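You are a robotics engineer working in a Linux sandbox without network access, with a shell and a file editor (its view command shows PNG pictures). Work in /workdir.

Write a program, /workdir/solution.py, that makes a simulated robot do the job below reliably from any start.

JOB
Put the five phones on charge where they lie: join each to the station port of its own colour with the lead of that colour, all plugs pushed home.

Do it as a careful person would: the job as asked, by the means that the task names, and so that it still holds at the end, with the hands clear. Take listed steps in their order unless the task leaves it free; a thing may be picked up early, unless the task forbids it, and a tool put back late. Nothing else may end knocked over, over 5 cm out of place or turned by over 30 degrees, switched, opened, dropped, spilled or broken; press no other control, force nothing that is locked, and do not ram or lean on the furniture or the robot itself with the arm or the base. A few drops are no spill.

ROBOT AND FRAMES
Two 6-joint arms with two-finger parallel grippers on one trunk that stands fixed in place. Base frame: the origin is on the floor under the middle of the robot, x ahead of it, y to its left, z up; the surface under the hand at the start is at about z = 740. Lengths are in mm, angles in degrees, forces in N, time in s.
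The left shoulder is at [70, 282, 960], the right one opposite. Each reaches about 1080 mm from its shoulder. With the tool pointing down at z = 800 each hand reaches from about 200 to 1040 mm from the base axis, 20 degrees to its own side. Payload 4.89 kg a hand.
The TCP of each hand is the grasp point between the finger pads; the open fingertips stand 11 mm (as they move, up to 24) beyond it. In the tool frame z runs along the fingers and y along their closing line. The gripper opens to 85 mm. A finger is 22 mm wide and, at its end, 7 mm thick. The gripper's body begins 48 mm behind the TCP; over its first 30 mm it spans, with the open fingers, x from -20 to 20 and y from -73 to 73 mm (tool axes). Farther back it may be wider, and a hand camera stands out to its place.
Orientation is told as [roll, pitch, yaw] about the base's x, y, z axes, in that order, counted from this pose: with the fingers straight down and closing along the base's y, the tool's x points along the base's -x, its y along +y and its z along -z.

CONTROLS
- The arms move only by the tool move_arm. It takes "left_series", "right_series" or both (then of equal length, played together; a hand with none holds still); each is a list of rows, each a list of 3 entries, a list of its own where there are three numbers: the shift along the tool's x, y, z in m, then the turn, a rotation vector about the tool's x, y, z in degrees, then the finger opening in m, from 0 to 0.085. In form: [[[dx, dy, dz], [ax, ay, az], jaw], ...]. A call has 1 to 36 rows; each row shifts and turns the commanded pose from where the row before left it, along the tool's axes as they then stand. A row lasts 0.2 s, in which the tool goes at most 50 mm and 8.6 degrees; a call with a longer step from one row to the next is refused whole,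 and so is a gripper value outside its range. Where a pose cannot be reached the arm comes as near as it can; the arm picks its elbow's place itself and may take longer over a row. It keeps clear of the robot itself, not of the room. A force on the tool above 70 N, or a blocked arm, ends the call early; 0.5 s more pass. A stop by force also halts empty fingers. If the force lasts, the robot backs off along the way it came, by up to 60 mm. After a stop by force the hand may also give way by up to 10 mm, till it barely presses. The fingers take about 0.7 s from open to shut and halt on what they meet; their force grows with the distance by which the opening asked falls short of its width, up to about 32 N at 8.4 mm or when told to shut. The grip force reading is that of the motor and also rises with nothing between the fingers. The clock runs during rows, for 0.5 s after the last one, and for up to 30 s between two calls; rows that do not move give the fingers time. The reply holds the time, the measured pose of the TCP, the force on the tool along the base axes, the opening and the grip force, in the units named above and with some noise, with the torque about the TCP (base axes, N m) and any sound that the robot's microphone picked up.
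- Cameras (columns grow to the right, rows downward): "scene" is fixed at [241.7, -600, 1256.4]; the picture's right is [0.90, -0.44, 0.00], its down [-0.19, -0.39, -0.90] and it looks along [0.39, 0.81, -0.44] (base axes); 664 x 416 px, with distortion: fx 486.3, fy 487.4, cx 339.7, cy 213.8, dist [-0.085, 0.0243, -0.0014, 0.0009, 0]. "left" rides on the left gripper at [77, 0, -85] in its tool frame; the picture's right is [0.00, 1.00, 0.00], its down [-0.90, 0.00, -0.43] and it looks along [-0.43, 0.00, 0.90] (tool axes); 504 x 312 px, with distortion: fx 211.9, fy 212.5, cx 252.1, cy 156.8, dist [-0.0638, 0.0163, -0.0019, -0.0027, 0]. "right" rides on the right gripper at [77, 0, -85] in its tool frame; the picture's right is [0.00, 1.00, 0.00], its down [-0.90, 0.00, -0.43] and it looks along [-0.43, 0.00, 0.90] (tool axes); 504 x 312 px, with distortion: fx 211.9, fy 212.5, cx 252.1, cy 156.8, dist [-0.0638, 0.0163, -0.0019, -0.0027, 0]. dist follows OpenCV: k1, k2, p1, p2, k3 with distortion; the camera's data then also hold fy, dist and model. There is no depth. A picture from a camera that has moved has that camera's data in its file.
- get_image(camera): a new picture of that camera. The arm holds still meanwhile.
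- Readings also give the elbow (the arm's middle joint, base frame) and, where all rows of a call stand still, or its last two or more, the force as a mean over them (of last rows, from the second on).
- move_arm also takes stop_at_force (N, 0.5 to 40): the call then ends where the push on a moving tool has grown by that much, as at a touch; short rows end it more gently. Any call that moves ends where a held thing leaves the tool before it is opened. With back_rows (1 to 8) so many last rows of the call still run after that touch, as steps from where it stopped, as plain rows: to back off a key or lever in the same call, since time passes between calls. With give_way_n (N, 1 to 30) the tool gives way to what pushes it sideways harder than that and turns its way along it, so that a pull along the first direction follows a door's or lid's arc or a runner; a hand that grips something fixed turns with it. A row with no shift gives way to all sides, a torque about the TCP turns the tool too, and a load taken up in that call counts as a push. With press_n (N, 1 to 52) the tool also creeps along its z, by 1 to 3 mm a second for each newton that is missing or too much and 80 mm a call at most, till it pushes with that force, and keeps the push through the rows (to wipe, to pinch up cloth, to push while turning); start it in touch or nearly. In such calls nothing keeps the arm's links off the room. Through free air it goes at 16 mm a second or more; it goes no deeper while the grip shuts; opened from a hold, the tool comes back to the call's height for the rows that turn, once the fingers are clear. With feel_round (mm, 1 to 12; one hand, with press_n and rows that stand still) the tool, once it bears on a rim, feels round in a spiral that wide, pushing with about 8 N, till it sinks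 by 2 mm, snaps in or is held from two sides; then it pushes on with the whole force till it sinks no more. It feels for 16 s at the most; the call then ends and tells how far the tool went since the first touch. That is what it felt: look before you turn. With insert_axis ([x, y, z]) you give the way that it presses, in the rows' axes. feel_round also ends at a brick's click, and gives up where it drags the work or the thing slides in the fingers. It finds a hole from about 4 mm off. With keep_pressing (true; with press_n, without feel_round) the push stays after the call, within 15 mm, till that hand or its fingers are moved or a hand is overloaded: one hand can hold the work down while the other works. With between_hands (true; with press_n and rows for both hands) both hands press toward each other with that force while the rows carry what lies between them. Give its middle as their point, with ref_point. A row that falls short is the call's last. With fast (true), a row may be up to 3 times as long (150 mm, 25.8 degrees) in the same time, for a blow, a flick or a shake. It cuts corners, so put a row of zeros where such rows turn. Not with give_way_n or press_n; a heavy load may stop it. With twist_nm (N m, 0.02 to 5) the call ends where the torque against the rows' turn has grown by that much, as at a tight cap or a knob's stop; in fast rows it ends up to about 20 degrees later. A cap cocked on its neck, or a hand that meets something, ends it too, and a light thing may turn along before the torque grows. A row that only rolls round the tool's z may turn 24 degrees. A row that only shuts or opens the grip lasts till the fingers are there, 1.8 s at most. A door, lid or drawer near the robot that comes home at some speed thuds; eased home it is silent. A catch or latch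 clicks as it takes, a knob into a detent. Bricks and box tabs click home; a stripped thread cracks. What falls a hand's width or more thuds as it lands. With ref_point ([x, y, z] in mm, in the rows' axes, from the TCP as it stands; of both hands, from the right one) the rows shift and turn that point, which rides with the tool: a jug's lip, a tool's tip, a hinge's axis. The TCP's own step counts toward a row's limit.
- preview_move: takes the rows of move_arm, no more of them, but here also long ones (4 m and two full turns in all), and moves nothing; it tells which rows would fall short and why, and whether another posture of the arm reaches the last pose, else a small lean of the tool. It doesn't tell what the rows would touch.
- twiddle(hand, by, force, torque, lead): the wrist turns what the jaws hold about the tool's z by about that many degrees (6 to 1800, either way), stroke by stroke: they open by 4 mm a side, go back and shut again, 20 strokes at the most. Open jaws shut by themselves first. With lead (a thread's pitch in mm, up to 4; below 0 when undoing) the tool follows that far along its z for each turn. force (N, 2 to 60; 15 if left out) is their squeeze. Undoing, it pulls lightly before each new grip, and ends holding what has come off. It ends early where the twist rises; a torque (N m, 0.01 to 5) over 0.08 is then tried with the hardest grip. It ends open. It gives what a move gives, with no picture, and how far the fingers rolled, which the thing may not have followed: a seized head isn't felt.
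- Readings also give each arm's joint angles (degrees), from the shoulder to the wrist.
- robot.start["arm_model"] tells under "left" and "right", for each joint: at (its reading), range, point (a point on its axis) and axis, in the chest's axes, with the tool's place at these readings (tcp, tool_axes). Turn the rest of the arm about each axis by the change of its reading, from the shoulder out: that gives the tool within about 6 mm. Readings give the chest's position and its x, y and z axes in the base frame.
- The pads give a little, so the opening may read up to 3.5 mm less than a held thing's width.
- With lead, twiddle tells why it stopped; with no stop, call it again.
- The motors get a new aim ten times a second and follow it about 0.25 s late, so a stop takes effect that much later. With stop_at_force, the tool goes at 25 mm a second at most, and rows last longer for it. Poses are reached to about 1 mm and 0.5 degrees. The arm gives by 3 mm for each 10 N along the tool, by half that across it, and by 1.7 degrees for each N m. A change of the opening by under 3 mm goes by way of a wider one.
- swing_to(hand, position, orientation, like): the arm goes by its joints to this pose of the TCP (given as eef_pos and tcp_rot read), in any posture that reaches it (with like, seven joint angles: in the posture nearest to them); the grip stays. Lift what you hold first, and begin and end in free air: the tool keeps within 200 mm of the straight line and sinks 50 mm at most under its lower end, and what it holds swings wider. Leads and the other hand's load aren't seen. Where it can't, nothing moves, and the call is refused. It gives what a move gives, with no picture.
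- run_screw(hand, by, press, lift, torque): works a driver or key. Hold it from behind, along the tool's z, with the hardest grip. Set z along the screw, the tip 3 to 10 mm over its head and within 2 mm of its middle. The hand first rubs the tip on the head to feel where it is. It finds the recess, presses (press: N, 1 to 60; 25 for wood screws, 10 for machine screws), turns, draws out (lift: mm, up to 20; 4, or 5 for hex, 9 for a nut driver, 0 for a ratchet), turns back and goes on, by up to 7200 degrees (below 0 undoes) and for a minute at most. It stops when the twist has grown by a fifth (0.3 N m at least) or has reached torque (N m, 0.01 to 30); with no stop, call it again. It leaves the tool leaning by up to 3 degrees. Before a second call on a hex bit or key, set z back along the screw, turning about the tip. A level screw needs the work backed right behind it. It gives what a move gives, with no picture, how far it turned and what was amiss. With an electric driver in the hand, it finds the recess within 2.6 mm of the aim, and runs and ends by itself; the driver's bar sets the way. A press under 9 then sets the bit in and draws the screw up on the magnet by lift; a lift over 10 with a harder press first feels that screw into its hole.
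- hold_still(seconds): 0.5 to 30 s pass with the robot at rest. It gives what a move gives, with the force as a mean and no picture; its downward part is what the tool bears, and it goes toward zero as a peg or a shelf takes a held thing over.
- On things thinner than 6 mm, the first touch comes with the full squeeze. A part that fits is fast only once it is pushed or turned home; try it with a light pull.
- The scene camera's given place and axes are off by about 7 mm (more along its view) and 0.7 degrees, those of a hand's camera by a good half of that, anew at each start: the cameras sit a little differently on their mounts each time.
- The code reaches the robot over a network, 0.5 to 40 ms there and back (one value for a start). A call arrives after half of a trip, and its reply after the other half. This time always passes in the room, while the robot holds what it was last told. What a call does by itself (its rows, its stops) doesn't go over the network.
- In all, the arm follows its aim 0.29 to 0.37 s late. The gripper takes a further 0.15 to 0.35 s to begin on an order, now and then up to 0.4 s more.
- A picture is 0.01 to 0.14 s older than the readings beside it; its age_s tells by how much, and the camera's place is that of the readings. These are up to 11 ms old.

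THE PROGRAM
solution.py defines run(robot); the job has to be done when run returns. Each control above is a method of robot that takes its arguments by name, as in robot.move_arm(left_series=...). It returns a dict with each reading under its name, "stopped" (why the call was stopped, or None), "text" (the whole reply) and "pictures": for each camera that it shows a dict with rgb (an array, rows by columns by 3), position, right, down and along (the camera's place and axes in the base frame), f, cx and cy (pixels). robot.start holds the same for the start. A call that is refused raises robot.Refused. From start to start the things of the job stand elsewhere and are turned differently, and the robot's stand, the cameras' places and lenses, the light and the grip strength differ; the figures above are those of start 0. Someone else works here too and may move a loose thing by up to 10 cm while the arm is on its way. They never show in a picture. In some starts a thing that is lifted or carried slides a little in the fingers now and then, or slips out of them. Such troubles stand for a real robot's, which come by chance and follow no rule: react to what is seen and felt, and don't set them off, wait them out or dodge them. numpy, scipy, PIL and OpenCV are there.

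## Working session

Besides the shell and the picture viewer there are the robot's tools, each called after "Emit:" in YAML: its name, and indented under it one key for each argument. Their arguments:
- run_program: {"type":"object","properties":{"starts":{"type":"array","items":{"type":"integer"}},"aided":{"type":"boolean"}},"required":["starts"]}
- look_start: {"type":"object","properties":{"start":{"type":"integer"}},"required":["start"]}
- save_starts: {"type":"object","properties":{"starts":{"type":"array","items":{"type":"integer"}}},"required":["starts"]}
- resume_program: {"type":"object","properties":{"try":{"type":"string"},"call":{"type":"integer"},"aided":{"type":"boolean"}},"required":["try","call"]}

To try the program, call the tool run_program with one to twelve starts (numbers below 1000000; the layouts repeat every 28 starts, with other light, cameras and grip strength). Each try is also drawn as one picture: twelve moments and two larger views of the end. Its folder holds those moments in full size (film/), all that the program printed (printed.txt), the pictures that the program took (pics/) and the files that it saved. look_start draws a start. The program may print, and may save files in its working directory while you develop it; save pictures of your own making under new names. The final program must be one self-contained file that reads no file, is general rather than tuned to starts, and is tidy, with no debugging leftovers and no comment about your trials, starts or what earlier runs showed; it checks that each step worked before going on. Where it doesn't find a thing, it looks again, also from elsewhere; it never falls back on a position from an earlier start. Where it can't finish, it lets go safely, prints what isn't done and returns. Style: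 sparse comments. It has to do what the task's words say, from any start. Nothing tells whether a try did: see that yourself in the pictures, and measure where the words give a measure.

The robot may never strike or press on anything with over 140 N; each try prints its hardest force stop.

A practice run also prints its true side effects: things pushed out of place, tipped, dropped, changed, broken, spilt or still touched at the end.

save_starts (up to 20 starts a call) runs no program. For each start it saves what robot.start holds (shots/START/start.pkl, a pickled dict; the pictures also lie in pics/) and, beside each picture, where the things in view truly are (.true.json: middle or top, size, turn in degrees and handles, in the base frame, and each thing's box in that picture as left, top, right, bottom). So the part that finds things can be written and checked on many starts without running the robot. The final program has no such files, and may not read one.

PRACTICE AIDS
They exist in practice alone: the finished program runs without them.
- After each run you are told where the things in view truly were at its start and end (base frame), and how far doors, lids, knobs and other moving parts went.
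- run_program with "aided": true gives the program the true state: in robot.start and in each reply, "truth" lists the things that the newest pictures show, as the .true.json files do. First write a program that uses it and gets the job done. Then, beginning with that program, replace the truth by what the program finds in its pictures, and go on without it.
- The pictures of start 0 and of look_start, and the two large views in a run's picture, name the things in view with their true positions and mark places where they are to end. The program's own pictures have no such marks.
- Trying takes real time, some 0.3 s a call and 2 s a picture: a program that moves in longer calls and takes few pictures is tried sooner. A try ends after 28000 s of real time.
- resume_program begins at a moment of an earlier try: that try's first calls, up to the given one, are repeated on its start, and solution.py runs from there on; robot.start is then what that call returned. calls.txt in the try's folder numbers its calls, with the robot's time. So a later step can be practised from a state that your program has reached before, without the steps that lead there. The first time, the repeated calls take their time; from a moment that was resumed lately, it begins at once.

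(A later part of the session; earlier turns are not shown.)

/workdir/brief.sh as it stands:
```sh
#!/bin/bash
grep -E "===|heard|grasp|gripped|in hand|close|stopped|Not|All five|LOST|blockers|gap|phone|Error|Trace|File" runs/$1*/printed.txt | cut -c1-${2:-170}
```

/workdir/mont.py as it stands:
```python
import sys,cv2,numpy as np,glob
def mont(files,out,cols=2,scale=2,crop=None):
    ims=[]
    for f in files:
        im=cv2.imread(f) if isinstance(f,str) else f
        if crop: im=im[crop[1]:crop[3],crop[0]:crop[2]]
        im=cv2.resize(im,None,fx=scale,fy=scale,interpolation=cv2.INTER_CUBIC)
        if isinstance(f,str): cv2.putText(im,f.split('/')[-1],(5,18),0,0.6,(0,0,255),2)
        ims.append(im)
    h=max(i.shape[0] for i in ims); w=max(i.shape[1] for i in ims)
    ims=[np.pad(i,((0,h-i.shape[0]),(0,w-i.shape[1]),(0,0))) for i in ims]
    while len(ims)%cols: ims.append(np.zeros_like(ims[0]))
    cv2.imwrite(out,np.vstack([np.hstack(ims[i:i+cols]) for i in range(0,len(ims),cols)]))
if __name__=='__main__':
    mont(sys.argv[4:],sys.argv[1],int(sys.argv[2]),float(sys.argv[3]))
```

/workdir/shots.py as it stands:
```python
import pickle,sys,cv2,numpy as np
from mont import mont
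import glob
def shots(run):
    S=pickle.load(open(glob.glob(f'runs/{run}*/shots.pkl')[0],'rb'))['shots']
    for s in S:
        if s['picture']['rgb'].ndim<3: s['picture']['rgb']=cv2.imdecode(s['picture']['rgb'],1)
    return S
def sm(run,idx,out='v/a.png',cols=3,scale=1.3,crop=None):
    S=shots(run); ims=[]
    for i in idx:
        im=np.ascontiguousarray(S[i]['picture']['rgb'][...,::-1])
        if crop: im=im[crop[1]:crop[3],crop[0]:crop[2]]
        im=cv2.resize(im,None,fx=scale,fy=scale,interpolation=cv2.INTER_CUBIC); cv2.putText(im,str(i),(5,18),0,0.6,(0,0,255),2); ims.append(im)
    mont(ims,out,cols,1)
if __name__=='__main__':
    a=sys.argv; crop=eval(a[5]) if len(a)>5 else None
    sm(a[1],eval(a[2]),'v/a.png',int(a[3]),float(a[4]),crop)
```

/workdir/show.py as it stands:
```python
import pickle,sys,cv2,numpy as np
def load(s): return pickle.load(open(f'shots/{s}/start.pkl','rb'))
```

```bash
cd /workdir; ./brief.sh 011_start3 170 | head -150
```

```text
phone ('yellow', 'small') [809.71 229.51 808.84] [809.4  229.69 808.84]
blockers {'yellow': {'red'}, 'red': {'green'}, 'green': {'yellow'}, 'orange': set(), 'blue': set()} covered ['green'] -> orange
=== start orange True 0 t 55
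grasp <orange wide [729.8 -69.2 744.2] h8.6 p0.0 r0.0 m0.014> (10, 8.0, 4.5, False, True) 0.0
close <orange wide [729.7 -69.  744.1] h8.3 p-1.7 r0.1 m0.014>
gripped 16.3 short -0.3
in hand [ 0.5   0.75 -0.  ] 0.034353541097825395
  r 8 rows {'press_n': 15} -> [797.  -79.6 793.9] [-0.5, -9.4, -0.2] F[-8.86 -0.57  2.75] w16.3 t91.0  heard: snap
blockers {'yellow': {'red'}, 'red': {'green'}, 'green': {'yellow'}, 'blue': set()} covered ['green'] -> blue
=== start blue True 0 t 102
grasp <blue wide [ 765.4 -200.3  744.2] h6.3 p0.0 r0.0 m0.007> (10, 8.0, 4.5, False, True) 0.0
close <blue wide [ 765.4 -200.2  745.4] h6.3 p-0.1 r1.0 m0.014>
gripped 16.4 short -0.4
in hand [0.7  0.76 0.  ] 0.033354992304164145
  r 8 rows {'press_n': 15} -> [ 797.3 -204.1  793.6] [0.1, -9.6, 0.2] F[-8.58 -0.41  0.98] w16.4 t138.1  heard: snap
blockers {'yellow': {'red'}, 'red': {'green'}, 'green': {'yellow'}} covered ['green'] -> yellow
=== start yellow False 0 t 150
grasp <yellow wide [775.1  33.6 744.2] h-9.5 p0.0 r0.0 m0.011> (10, 8.0, 4.5, False, True) 0.0
close <yellow wide [775.   33.5 745.5] h-9.7 p-2.0 r-0.4 m0.011>
gripped 16.5 short -0.4
in hand [ 0.11  0.71 -0.  ] 0.04493342195472347
  l 3 rows {'stop_at_force': 3} -> [435.4 314.3 765.8] [0.0, -10.0, 89.8] F[0.1 0.2 0.5] w16.5 t178.5 stopped in row 3 (left hand): the force on the tool changed by as mu
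blockers {'yellow': {'red'}, 'red': {'green'}, 'green': {'yellow'}} covered ['green'] -> red
=== start red False 0 t 185
grasp <red wide [772.  305.9 744.2] h31.5 p0.0 r0.0 m0.011> (10, 8.0, 4.5, False, True) 0.0
close <red wide [771.9 305.8 744.9] h31.4 p-2.7 r-0.4 m0.009>
gripped 16.3 short -0.2
in hand [0.65 0.87 0.  ] 0.02641021263284645
blockers {'yellow': set(), 'red': {'green'}, 'green': {'yellow'}} covered ['green'] -> yellow
=== start yellow True 0 t 223
grasp <yellow wide [436.2 322.  744.2] h107.9 p0.0 r0.0 m0.008> (10, 8.0, 4.5, False, True) 0.0
close <yellow wide [436.2 321.9 746.4] h107.6 p-11.2 r-0.2 m0.010>
gripped 16.5 short 0.1
  l 3 rows {'stop_at_force': 3} -> [734.3 291.9 767.1] [-0.1, -9.8, -0.2] F[-0.2  1.1  0.2] w16.5 t278.8 stopped in row 3 (left hand): the force on the tool changed by as
blockers {'yellow': set(), 'red': {'green', 'yellow'}, 'green': set()} covered ['green'] -> yellow
=== start yellow True 0 t 284
grasp <yellow wide [747.2 291.1 744.2] h9.6 p0.0 r0.0 m0.009> (10, 8.0, 4.5, False, True) 0.0
close <yellow wide [747.2 291.1 746.9] h9.2 p-10.9 r-0.8 m0.014>
gripped 16.3 short -0.2
  l 3 rows {'stop_at_force': 3} -> [733.8 292.1 766.9] [-0.2, -10.3, 0.0] F[-0.1  0.   1. ] w16.3 t309.7 stopped in row 3 (left hand): the force on the tool changed by as
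blockers {'yellow': set(), 'red': {'green', 'yellow'}, 'green': set()} covered ['green'] -> yellow
=== start yellow True 0 t 315
grasp <yellow wide [745.8 291.6 744.2] h5.7 p0.0 r0.0 m0.010> (10, 8.0, 4.5, False, True) 0.0
close <yellow wide [745.8 291.6 747.5] h5.4 p-12.6 r-0.7 m0.012>
gripped 16.6 short 0.5
  l 3 rows {'stop_at_force': 3} -> [732.1 292.1 768.3] [0.1, -10.4, -0.3] F[-0.5  0.9  0.5] w16.6 t340.7 stopped in row 3 (left hand): the force on the tool changed by as
blockers {'yellow': set(), 'red': {'green', 'yellow'}, 'green': set()} covered ['green'] -> yellow
=== start yellow True 0 t 346
grasp <yellow wide [745.7 291.6 744.2] h6.3 p0.0 r0.0 m0.009> (10, 8.0, 4.5, False, True) 0.0
close <yellow wide [745.7 291.4 747.4] h5.5 p-12.0 r-5.8 m0.018>
gripped 16.6 short -0.3
blockers {'yellow': set(), 'red': {'green', 'yellow'}, 'green': set()} covered ['green'] -> yellow
=== start yellow True 0 t 378
grasp <yellow wide [746.8 291.5 744.2] h8.6 p0.0 r0.0 m0.010> (10, 8.0, 4.5, False, True) 0.0
close <yellow wide [746.7 291.6 748.3] h8.3 p-14.6 r-0.3 m0.016>
gripped 16.3 short -0.8
  l 3 rows {'stop_at_force': 3} -> [733.2 292.1 767.8] [-0.1, -10.1, -0.2] F[ 0.1 -0.2  0.2] w16.3 t403.7 stopped in row 3 (left hand): the force on the tool changed by a
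blockers {'yellow': set(), 'red': {'green', 'yellow'}, 'green': set()} covered ['green'] -> yellow
=== start yellow True 0 t 409
grasp <yellow wide [745.6 291.3 744.2] h8.0 p0.0 r0.0 m0.011> (10, 8.0, 4.5, False, True) 0.0
close <yellow wide [745.7 291.4 747.7] h7.8 p-16.3 r-0.8 m0.013>
gripped 16.4 short -1.0
blockers {'yellow': set(), 'red': {'green', 'yellow'}, 'green': set()} covered ['green'] -> yellow
=== start yellow True 0 t 439
grasp <yellow wide [746.2 290.5 744.2] h6.5 p0.0 r0.0 m0.008> (10, 8.0, 4.5, False, True) 0.0
close <yellow wide [746.2 290.4 748.1] h6.1 p-15.7 r-0.9 m0.014>
gripped 16.4 short 0.2
  l 3 rows {'stop_at_force': 3} -> [735.  291.2 768.6] [0.0, -10.1, 0.0] F[-1.1  0.3  0.8] w16.4 t465.2 stopped in row 3 (left hand): the force on the tool changed by as 
blockers {'yellow': set(), 'red': {'green', 'yellow'}, 'green': set()} covered ['green'] -> yellow
=== start yellow True 0 t 471
grasp <yellow wide [745.6 290.8 744.2] h6.6 p0.0 r0.0 m0.009> (10, 8.0, 4.5, False, True) 0.0
close <yellow wide [745.7 290.7 748.3] h6.0 p-15.3 r-0.6 m0.016>
gripped 16.5 short -0.3
  l 3 rows {'stop_at_force': 3} -> [733.5 292.5 768.3] [0.0, -9.8, -0.1] F[-1.  -0.9  0.6] w16.5 t497.5 stopped in row 3 (left hand): the force on the tool changed by as 
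blockers {'yellow': set(), 'red': {'green', 'yellow'}, 'green': set()} covered ['green'] -> yellow
=== start yellow True 0 t 503
grasp <yellow wide [746.2 291.9 744.2] h7.7 p0.0 r0.0 m0.010> (10, 8.0, 4.5, False, True) 0.0
close <yellow wide [746.2 291.9 747.8] h7.3 p-14.7 r-0.5 m0.014>
gripped 16.3 short 0.7
  l 3 rows {'stop_at_force': 3} -> [732.7 291.4 769. ] [-0.2, -10.1, 0.1] F[-0.2 -0.4  0.7] w16.3 t528.6 stopped in row 3 (left hand): the force on the tool changed by as
blockers {'yellow': set(), 'red': {'green', 'yellow'}, 'green': set()} covered ['green'] -> yellow
=== start yellow True 0 t 534
grasp <yellow wide [745.4 290.4 744.2] h6.6 p0.0 r0.0 m0.010> (10, 8.0, 4.5, False, True) 0.0
close <yellow wide [745.4 290.5 747.4] h6.3 p-15.9 r-1.0 m0.016>
gripped 16.4 short 0.3
  l 3 rows {'stop_at_force': 3} -> [734.1 291.6 768.5] [0.0, -10.2, -0.4] F[0.1 0.2 0.3] w16.4 t559.8 stopped in row 3 (left hand): the force on the tool changed by as mu
blockers {'yellow': set(), 'red': {'green', 'yellow'}, 'green': set()} covered ['green'] -> yellow
=== start yellow True 0 t 565
grasp <yellow wide [746.1 290.6 744.2] h6.7 p0.0 r0.0 m0.008> (10, 8.0, 4.5, False, True) 0.0
close <yellow wide [746.1 290.7 747.5] h6.5 p-15.6 r-0.4 m0.014>
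gripped 16.2 short 0.4
  l 3 rows {'stop_at_force': 3} -> [733.7 292.3 768.4] [0.1, -9.9, 0.1] F[0.  0.  0.4] w16.2 t590.5 stopped in row 3 (left hand): the force on the tool changed by as much
blockers {'red': {'green'}, 'green': set()} covered ['green'] -> green
=== start green True 0 t 596
grasp <green wide [769.1 172.3 744.2] h6.9 p0.0 r0.0 m0.027> (10, 8.0, 4.5, False, True) 0.0
close <green wide [769.1 172.3 745.1] h6.9 p-2.6 r-2.4 m0.022>
gripped 16.5 short 0.6
in hand [1.57 0.62 0.  ] 0.13748729342664853
  l 8 rows {'press_n': 15} -> [797.   43.5 794.5] [0.0, -9.5, 0.2] F[-8.29  0.39  0.62] w16.5 t627.1  heard: snap
blockers {'red': set()} covered [] -> red
=== start red True 0 t 635
grasp <red wide [437.  -29.4 744.2] h109.9 p0.0 r0.0 m0.010> (10, 8.0, 4.5, False, True) 0.0
close <red wide [437.2 -29.5 746.5] h109.7 p-8.7 r-0.9 m0.011>
gripped 16.3 short 0.4
  l 19 rows  -> [ 462.2 -256.4 1037.5] [-0.4, -5.7, 110.0] F[-4.2  4.7  7.8] w16.3 t652.2 stopped in row 17 (left hand): the force on the tool passed its limit at 89 left
  l 3 rows {'stop_at_force': 3} -> [733.3 168.9 767.6] [-0.2, -10.0, 0.0] F[0.2 0.5 0.3] w16.3 t665.5 stopped in row 3 (left hand): the force on the tool changed by as mu
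blockers {'red': set()} covered [] -> red
=== start red True 0 t 670
grasp <red wide [749.8 169.2 744.2] h11.9 p0.0 r0.0 m0.009> (10, 8.0, 4.5, False, True) 0.0
close <red wide [749.9 169.  747. ] h11.5 p-11.0 r-3.3 m0.015>
gripped 16.4 short 0.2
  l 3 rows {'stop_at_force': 3} -> [730.8 167.1 767.7] [-0.2, -10.1, -0.3] F[0.4 0.6 0. ] w16.4 t696.4 stopped in row 3 (left hand): the force on the tool changed by as m
blockers {'red': set()} covered [] -> red
=== start red True 0 t 701
grasp <red wide [748.9 167.  744.2] h13.8 p0.0 r0.0 m0.010> (10, 8.0, 4.5, False, True) 0.0
close <red wide [749.  166.9 747.8] h13.6 p-15.0 r-0.6 m0.013>
gripped 16.1 short -0.3
  l 3 rows {'stop_at_force': 3} -> [735.5 168.2 768.1] [-0.1, -10.2, -0.1] F[0.3 0.  0.7] w16.1 t726.6 stopped in row 3 (left hand): the force on the tool changed by as m
blockers {'red': set()} covered [] -> red
=== start red True 0 t 731
grasp <red wide [749.6 166.9 744.2] h13.6 p0.0 r0.0 m0.011> (10, 8.0, 4.5, False, True) 0.0
close <red wide [749.5 167.1 747.6] h13.4 p-16.3 r-0.1 m0.016>
gripped 16.2 short 0.1
  l 3 rows {'stop_at_force': 3} -> [733.7 167.6 767.7] [0.1, -9.9, -0.1] F[-0.7 -0.3  0.9] w16.2 t756.4 stopped in row 3 (left hand): the force on the tool changed by as 
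blockers {'red': set()} covered [] -> red
=== start red True 0 t 761
grasp <red wide [749.9 166.8 744.2] h12.6 p0.0 r0.0 m0.009> (10, 8.0, 4.5, False, True) 0.0
close <red wide [750.  166.8 747.4] h12.3 p-16.3 r-0.8 m0.010>
gripped 16.3 short -0.7
blockers {'red': set()} covered [] -> red
=== start red True 0 t 792
grasp <red wide [748.9 166.3 744.2] h11.7 p0.0 r0.0 m0.009> (10, 8.0, 4.5, False, True) 0.0
close <red wide [749.  166.1 747.7] h11.4 p-15.4 r-0.8 m0.011>
gripped 16.3 short -0.2
  l 3 rows {'stop_at_force': 3} -> [732.6 166.5 767.9] [-0.1, -10.1, 0.0] F[0.1 0.  1.1] w16.3 t818.0 stopped in row 3 (left hand): the force on the tool changed by as mu
blockers {'red': set()} covered [] -> red
=== start red True 0 t 823
grasp <red wide [749.  165.5 744.2] h13.4 p0.0 r0.0 m0.011> (10, 8.0, 4.5, False, True) 0.0
close <red wide [749.  165.3 747.6] h13.2 p-16.5 r-0.9 m0.011>
gripped 16.4 short -0.6
  l 3 rows {'stop_at_force': 3} -> [734.9 167.1 767.6] [0.3, -9.9, -0.5] F[ 0.6 -0.2  0.2] w16.4 t848.5 stopped in row 3 (left hand): the force on the tool changed by as 
blockers {'red': set()} covered [] -> red
=== start red True 0 t 854
grasp <red wide [749.3 166.2 744.2] h12.9 p0.0 r0.0 m0.009> (10, 8.0, 4.5, False, True) 0.0
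close <red wide [749.4 166.  748.1] h12.4 p-15.4 r-0.8 m0.013>
gripped 16.2 short -0.2
  l 3 rows {'stop_at_force': 3} -> [734.7 167.6 768.3] [-0.1, -9.9, 0.0] F[0.4 0.2 0.8] w16.2 t879.0 stopped in row 3 (left hand): the force on the tool changed by as muc
blockers {'red': set()} covered [] -> red
=== start red True 0 t 884
grasp <red wide [748.5 166.4 744.2] h12.9 p0.0 r0.0 m0.011> (10, 8.0, 4.5, False, True) 0.0
```

```bash
cd /workdir; python3 shots.py 011_start27 "[17,25,28,32,36,70]" 2 1.7
```

```text
(no output)
```

View /workdir/v/a.png

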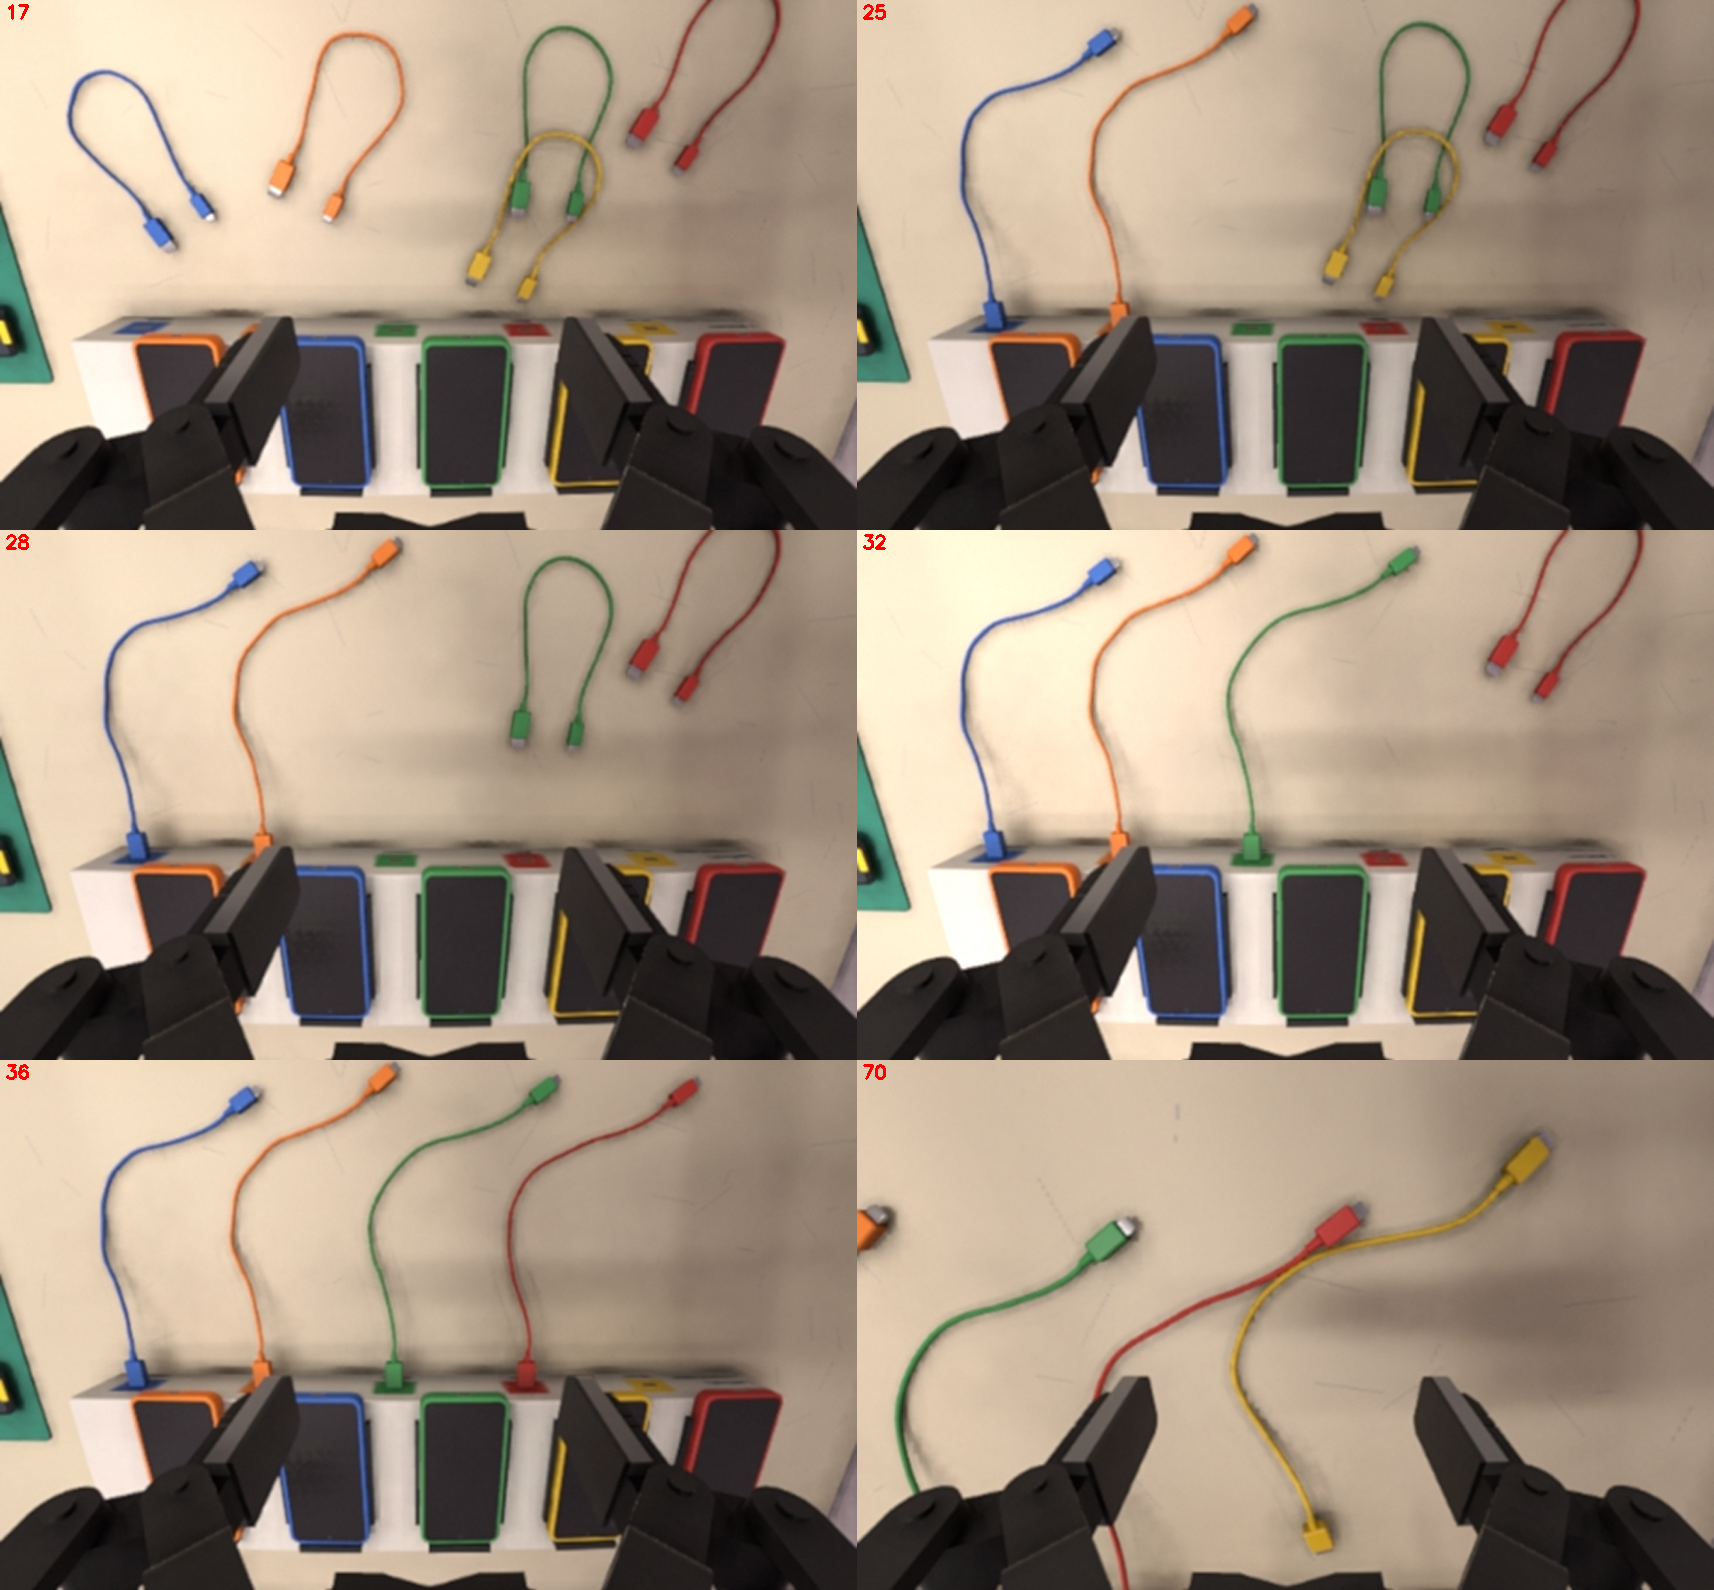

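```bash
cd /workdir; python3 -c "
from show import load
import numpy as np
np.set_printoptions(precision=3,suppress=True)
s=load(0)
print(s.keys())
for side in ('left','right'):
    m=s['arm_model'][side]
    for k,v in m.items(): print(side,k,v)
print(s['chest position'],s['chest axes'])
for i in range(28):
    s=load(i); print(i,s['left_eef_pos'],s['right_eef_pos'],s['chest position'],s['left_joint angles'], s['arm_model']['left']['point'][0])
"; grep -hE "short|its end" runs/011_start*/printed.txt | cut -c1-330 | head -20; cat shots/3/*scene*.true.json | head -c 1500
```

```text
dict_keys(['stopped', 'text', 'clock', 'left_eef_pos', 'left_tcp_rot', 'left_force', 'left_wrist_torque', 'left_width', 'left_grasp_force', 'left_joint angles', 'left_elbow', 'right_eef_pos', 'right_tcp_rot', 'right_force', 'right_wrist_torque', 'right_width', 'right_grasp_force', 'right_joint angles', 'right_elbow', 'chest position', 'chest axes', 'pictures', 'arm_model'])
left at [-3.96, 12.18, 0.0, 81.83, 94.02, 89.98, -3.97]
left range [[-170.0, 170.0], [-95.0, 112.0], [0.0, 0.0], [2.0, 164.0], [-66.0, 273.0], [-170.0, 170.0], [-175.0, 175.0]]
left point [[60.0, 420.0, 0.0], [69.5, 282.3, 0.0], [69.5, 282.3, 0.0], [149.9, 419.2, 415.4], [540.0, 446.2, 388.0], [548.8, 319.5, 388.0], [648.6, 326.4, 288.0]]
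left axis [[0.0, 0.0, -1.0], [-0.0691, 0.9976, 0.0], [0.0, 0.0, 0.0], [-0.0691, 0.9976, 0.0], [0.0691, -0.9976, 0.0], [0.9976, 0.0691, 0.0002], [-0.0002, 0.0003, 1.0]]
left slides [False, False, False, False, False, False, False]
left tcp [648.6, 326.4, 146.0]
left tool_axes [[-1.0, 0.0001, -0.0002], [0.0001, 1.0, -0.0003], [0.0002, -0.0003, -1.0]]
right at [14.78, 5.3, 0.0, 89.35, 94.73, 89.94, 14.81]
right range [[-170.0, 170.0], [-95.0, 112.0], [0.0, 0.0], [2.0, 164.0], [-66.0, 273.0], [-170.0, 170.0], [-175.0, 175.0]]
right point [[60.0, -420.0, 0.0], [24.8, -286.6, 0.0], [24.8, -286.6, 0.0], [96.2, -403.2, 423.2], [474.0, -303.6, 391.3], [441.6, -180.8, 391.3], [538.4, -155.1, 291.5]]
right axis [[0.0, 0.0, 1.0], [-0.2551, 0.9669, 0.0], [0.0, 0.0, 0.0], [-0.2551, 0.9669, 0.0], [0.2551, -0.9669, 0.0], [-0.9669, -0.2551, -0.0012], [0.0009, 0.0013, -1.0]]
right slides [False, False, False, False, False, False, False]
right tcp [538.5, -154.9, 149.4]
right tool_axes [[-1.0, 0.0007, -0.0009], [0.0007, 1.0, 0.0013], [0.0009, 0.0013, -1.0]]
[0.1, 0.1, 960.1] [[1.0, -0.0002, 0.0], [0.0002, 1.0, 0.0], [0.0, 0.0, 1.0]]
0 [648.6, 326.2, 1106.0] [538.5, -155.0, 1109.4] [0.1, 0.1, 960.1] [-4.0, 12.2, 0.0, 81.8, 94.0, 90.0, -4.0] [60.0, 420.0, 0.0]
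1 [513.8, 333.2, 1065.4] [654.8, -205.2, 1046.7] [-0.2, 0.1, 959.9] [-6.1, -5.8, 0.0, 106.9, 101.1, 90.0, -6.1] [60.0, 420.0, 0.0]
2 [579.9, 453.5, 1047.0] [609.6, -102.7, 1022.9] [-0.0, -0.0, 960.1] [-18.6, 3.1, 0.0, 101.0, 104.1, 90.0, -18.6] [60.0, 420.0, 0.0]
3 [647.9, 425.7, 1085.7] [590.0, -182.7, 1062.3] [0.0, 0.0, 960.2] [-13.7, 11.3, 0.0, 85.9, 97.2, 90.0, -13.8] [60.0, 420.0, 0.0]
4 [636.1, 460.7, 1084.8] [558.8, -40.5, 1096.0] [0.0, -0.0, 960.0] [-17.5, 9.9, 0.0, 87.7, 97.6, 90.0, -17.5] [60.0, 420.0, 0.0]
5 [587.8, 404.0, 1113.0] [551.1, -102.0, 1029.9] [-0.1, -0.0, 960.0] [-13.0, 2.7, 0.0, 91.7, 94.4, 90.0, -13.0] [60.0, 420.0, 0.0]
6 [524.7, 408.5, 1061.8] [547.4, -119.8, 1013.2] [-0.0, 0.1, 960.0] [-15.3, -5.2, 0.0, 106.9, 101.7, 90.0, -15.4] [60.0, 420.0, 0.0]
7 [582.7, 405.7, 1041.1] [691.5, -251.5, 1025.2] [-0.1, -0.0, 960.0] [-13.3, 3.6, 0.0, 101.4, 104.9, 90.0, -13.3] [60.0, 420.0, 0.0]
8 [517.1, 321.0, 1030.7] [551.1, -101.2, 1101.6] [0.1, -0.1, 960.0] [-4.4, -3.8, 0.0, 110.2, 106.5, 90.0, -4.5] [60.0, 420.0, 0.0]
9 [697.9, 320.2, 1026.3] [675.6, -268.2, 1013.4] [0.1, -0.0, 960.0] [-3.1, 20.6, 0.0, 82.5, 103.2, 90.0, -3.1] [60.0, 420.0, 0.0]
10 [635.3, 342.4, 1014.9] [541.8, -143.4, 1053.3] [0.1, 0.0, 960.0] [-5.7, 12.4, 0.0, 95.2, 107.6, 90.0, -5.7] [60.0, 420.0, 0.0]
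11 [536.9, 316.9, 1032.0] [536.8, -160.7, 1095.2] [0.2, -0.0, 960.0] [-3.7, -0.9, 0.0, 107.3, 106.4, 90.0, -3.8] [60.0, 420.0, 0.0]
12 [503.8, 333.5, 1074.1] [540.4, -148.0, 1065.3] [-0.0, -0.1, 960.0] [-6.2, -7.4, 0.0, 107.0, 99.6, 90.0, -6.2] [60.0, 420.0, 0.0]
13 [534.2, 393.7, 1042.6] [559.8, -29.4, 1013.0] [-0.0, 0.2, 960.1] [-13.2, -3.2, 0.0, 107.9, 104.7, 90.0, -13.2] [60.0, 420.0, 0.0]
14 [610.1, 397.0, 1106.2] [529.9, -182.9, 1075.8] [0.2, -0.1, 960.2] [-11.7, 5.9, 0.0, 89.2, 95.1, 90.0, -11.7] [60.0, 420.0, 0.0]
15 [591.0, 334.0, 1055.2] [544.6, -131.5, 1109.6] [0.1, -0.1, 960.0] [-5.2, 5.2, 0.0, 97.5, 102.7, 90.0, -5.2] [60.0, 420.0, 0.0]
16 [559.5, 464.9, 1014.4] [544.2, -133.9, 1113.9] [-0.1, -0.1, 960.0] [-20.7, 1.7, 0.0, 107.4, 109.1, 90.0, -20.7] [60.0, 420.0, 0.0]
17 [627.8, 429.8, 1033.9] [555.4, -74.2, 1098.0] [0.0, 0.0, 960.0] [-14.7, 9.9, 0.0, 95.2, 105.2, 90.0, -14.7] [60.0, 420.0, 0.0]
18 [490.9, 347.1, 1012.8] [551.1, -101.5, 1078.2] [0.1, -0.0, 960.0] [-8.3, -7.4, 0.0, 116.3, 108.9, 90.0, -8.3] [60.0, 420.0, 0.0]
19 [504.2, 351.1, 1110.8] [548.6, -114.9, 1078.9] [0.0, -0.3, 960.0] [-8.5, -8.4, 0.0, 102.4, 94.0, 90.0, -8.5] [60.0, 420.0, 0.0]
20 [559.6, 342.7, 1066.9] [546.9, -123.6, 1012.2] [0.1, -0.1, 960.0] [-6.6, 0.4, 0.0, 100.8, 101.2, 90.0, -6.6] [60.0, 420.0, 0.0]
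21 [616.5, 378.1, 1108.3] [631.1, -197.5, 1035.4] [0.1, 0.1, 959.9] [-9.6, 6.9, 0.0, 87.7, 94.6, 90.0, -9.6] [60.0, 420.0, 0.0]
22 [474.0, 418.9, 1033.0] [547.1, -121.4, 1109.5] [-0.0, -0.2, 959.9] [-18.7, -11.8, 0.0, 116.7, 104.9, 90.0, -18.7] [60.0, 420.0, 0.0]
23 [493.0, 345.9, 1033.5] [557.3, -58.7, 1022.6] [0.1, 0.2, 960.0] [-8.1, -8.0, 0.0, 113.6, 105.6, 90.0, -8.1] [60.0, 420.0, 0.0]
24 [541.1, 412.1, 1036.9] [559.1, -38.9, 1019.4] [-0.1, -0.2, 960.0] [-15.2, -2.1, 0.0, 107.7, 105.6, 90.0, -15.2] [60.0, 420.0, 0.0]
25 [550.2, 352.2, 1021.8] [546.6, -122.7, 1101.3] [0.0, -0.1, 960.0] [-7.8, 0.5, 0.0, 107.5, 108.0, 90.0, -7.9] [60.0, 420.0, 0.0]
26 [609.2, 287.9, 1017.2] [547.2, -120.5, 1056.2] [-0.0, -0.1, 960.0] [-0.2, 10.2, 0.0, 97.5, 107.7, 90.0, -0.2] [60.0, 420.0, 0.0]
27 [484.7, 345.2, 1079.0] [597.6, -202.1, 1071.4] [0.0, -0.0, 960.0] [-8.1, -10.6, 0.0, 108.9, 98.3, 90.0, -8.1] [60.0, 420.0, 0.0]
gripped 16.5 short -0.4
gripped 16.4 short -0.5
gripped 16.3 short -0.5
gripped 16.7 short -0.4
gripped 16.3 short -0.5
gripped 16.4 short -0.6
gripped 16.4 short 0.3
gripped 16.4 short -0.3
gripped 16.1 short -0.1
gripped 16.3 short -0.1
gripped 16.5 short -0.6
gripped 16.6 short 0.2
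gripped 16.5 short 0.1
gripped 16.5 short 0.0
gripped 16.4 short -0.5
gripped 16.3 short 0.5
gripped 16.3 short -0.5
  r 13 rows  -> [ 887.8 -166.3  877.9] [0.0, 10.0, 0.1] F[-0.4  0.4 -0.3] w84.8 t642.6  right hand out of reach, approached as far as the arm can: row 12 (row 12: joint 3 at its end (1 is at the shoulder); short by 26.0 mm and 1.0 degrees)
  r 5 rows  -> [ 887.7 -161.2  877.8] [0.1, 9.9, 0.1] F[ 0.2 -0.4 -0.5] w84.8 t643.6  right hand out of reach, approached as far as the arm can: row 1 (row 1: joint 3 at its end (1 is at the shoulder); short by 29.0 mm and 0.0 degrees)
  r 12 rows  -> [ 886.  -161.   890.2] [0.1, 9.6, 0.1] F[ 0.6 -0.4  0.3] w84.8 t644.6  right hand out of reach, approached as far as the arm can: row 1 (row 1: joint 3 at its end (1 is at the shoulder); short by 25.0 mm and 0.0 degrees)cat: 'shots/3/*scene*.true.json': No such file or directory
```

```bash
cd /workdir; python3 shots.py 011_start27 "[37,38,40,41,73,75]" 2 1.7; ls shots/3 shots/3/pics; sed -n 215,235p runs/011_start27/printed.txt | cut -c1-200
```

```text
shots/3:
pics
start.pkl

shots/3/pics:
000_left.json
000_left.png
000_left.true.json
000_right.json
000_right.png
000_right.true.json
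000_scene.json
000_scene.png
000_scene.true.json
=== start yellow True 0 t 254
  l 11 rows  -> [545.4 373.5 844.9] [0.2, 10.9, 0.0] F[-0.1  0.2 -0.3] w85.2 t257.0  
  shot 37 left
    spot <yellow wide [486.4 374.  744.2] h109.0 p0.0 r0.0 m0.007> [0.155, 0.007, 0.194, 0.064]
grasp <yellow wide [486.4 374.  744.2] h109.0 p0.0 r0.0 m0.007> (10, 8.0, 4.5, False, True) 0.0
  l 19 rows  -> [493.4 357.5 803.7] [-0.2, -10.0, 109.1] F[-0.1  0.1  0.6] w60.3 t262.2  
  shot 38 left
close <yellow wide [486.2 373.9 745.4] h109.1 p-9.3 r0.7 m0.013>
  l 7 rows  -> [491.1 359.5 785.2] [-0.2, -10.0, 109.1] F[-0.13  0.1   0.06] w24.3 t264.7  
  l 4 rows {'stop_at_force': 4} -> [490.4 363.4 765.7] [-0.2, -10.0, 109.1] F[ 0.2 -0.6 -1.1] w24.3 t266.1  
  l 3 rows  -> [490.4 363.4 765.7] [-0.2, -10.0, 109.1] F[0.09 0.27 0.08] w16.4 t268.0  
gripped 16.4 short -0.6
  l 19 rows  -> [ 519.3   64.2 1105.6] [-0.1, -10.0, 109.1] F[ 0.7 -0.8 -1.1] w16.4 t272.4  
  l 28 rows  -> [ 606.   428.7 1105.2] [-0.3, -10.2, -19.6] F[-0.1  0.1  0.4] w16.4 t278.7  
  l 17 rows  -> [790.9 361.5 835.8] [-0.3, -10.1, -19.5] F[-0.9 -0.2 -0.7] w16.4 t282.8  
  l 4 rows  -> [785.6 341.2 778.5] [-0.1, -10.1, -0.1] F[ 0.2 -0.2  0.2] w16.4 t284.2  
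  l 3 rows {'stop_at_force': 3} -> [784.7 341.7 767.1] [-0.1, -10.1, -0.2] F[ 0.6 -0.6 -1. ] w16.4 t285.5  
  l 2 rows  -> [784.5 341.7 767. ] [-0.1, -10.1, -0.2] F[ 0.15 -0.01 -0.02] w24.9 t286.9  
  l 3 rows  -> [776.2 342.  810.5] [-0.1, -10.1, -0.1] F[-0.8  0.4  0. ] w24.9 t288.2  
  l 9 rows  -> [778.8 124.1 991.4] [0.1, 10.9, -0.1] F[-0.2  0.9 -0.6] w84.9 t290.6  
  shot 39 left
```

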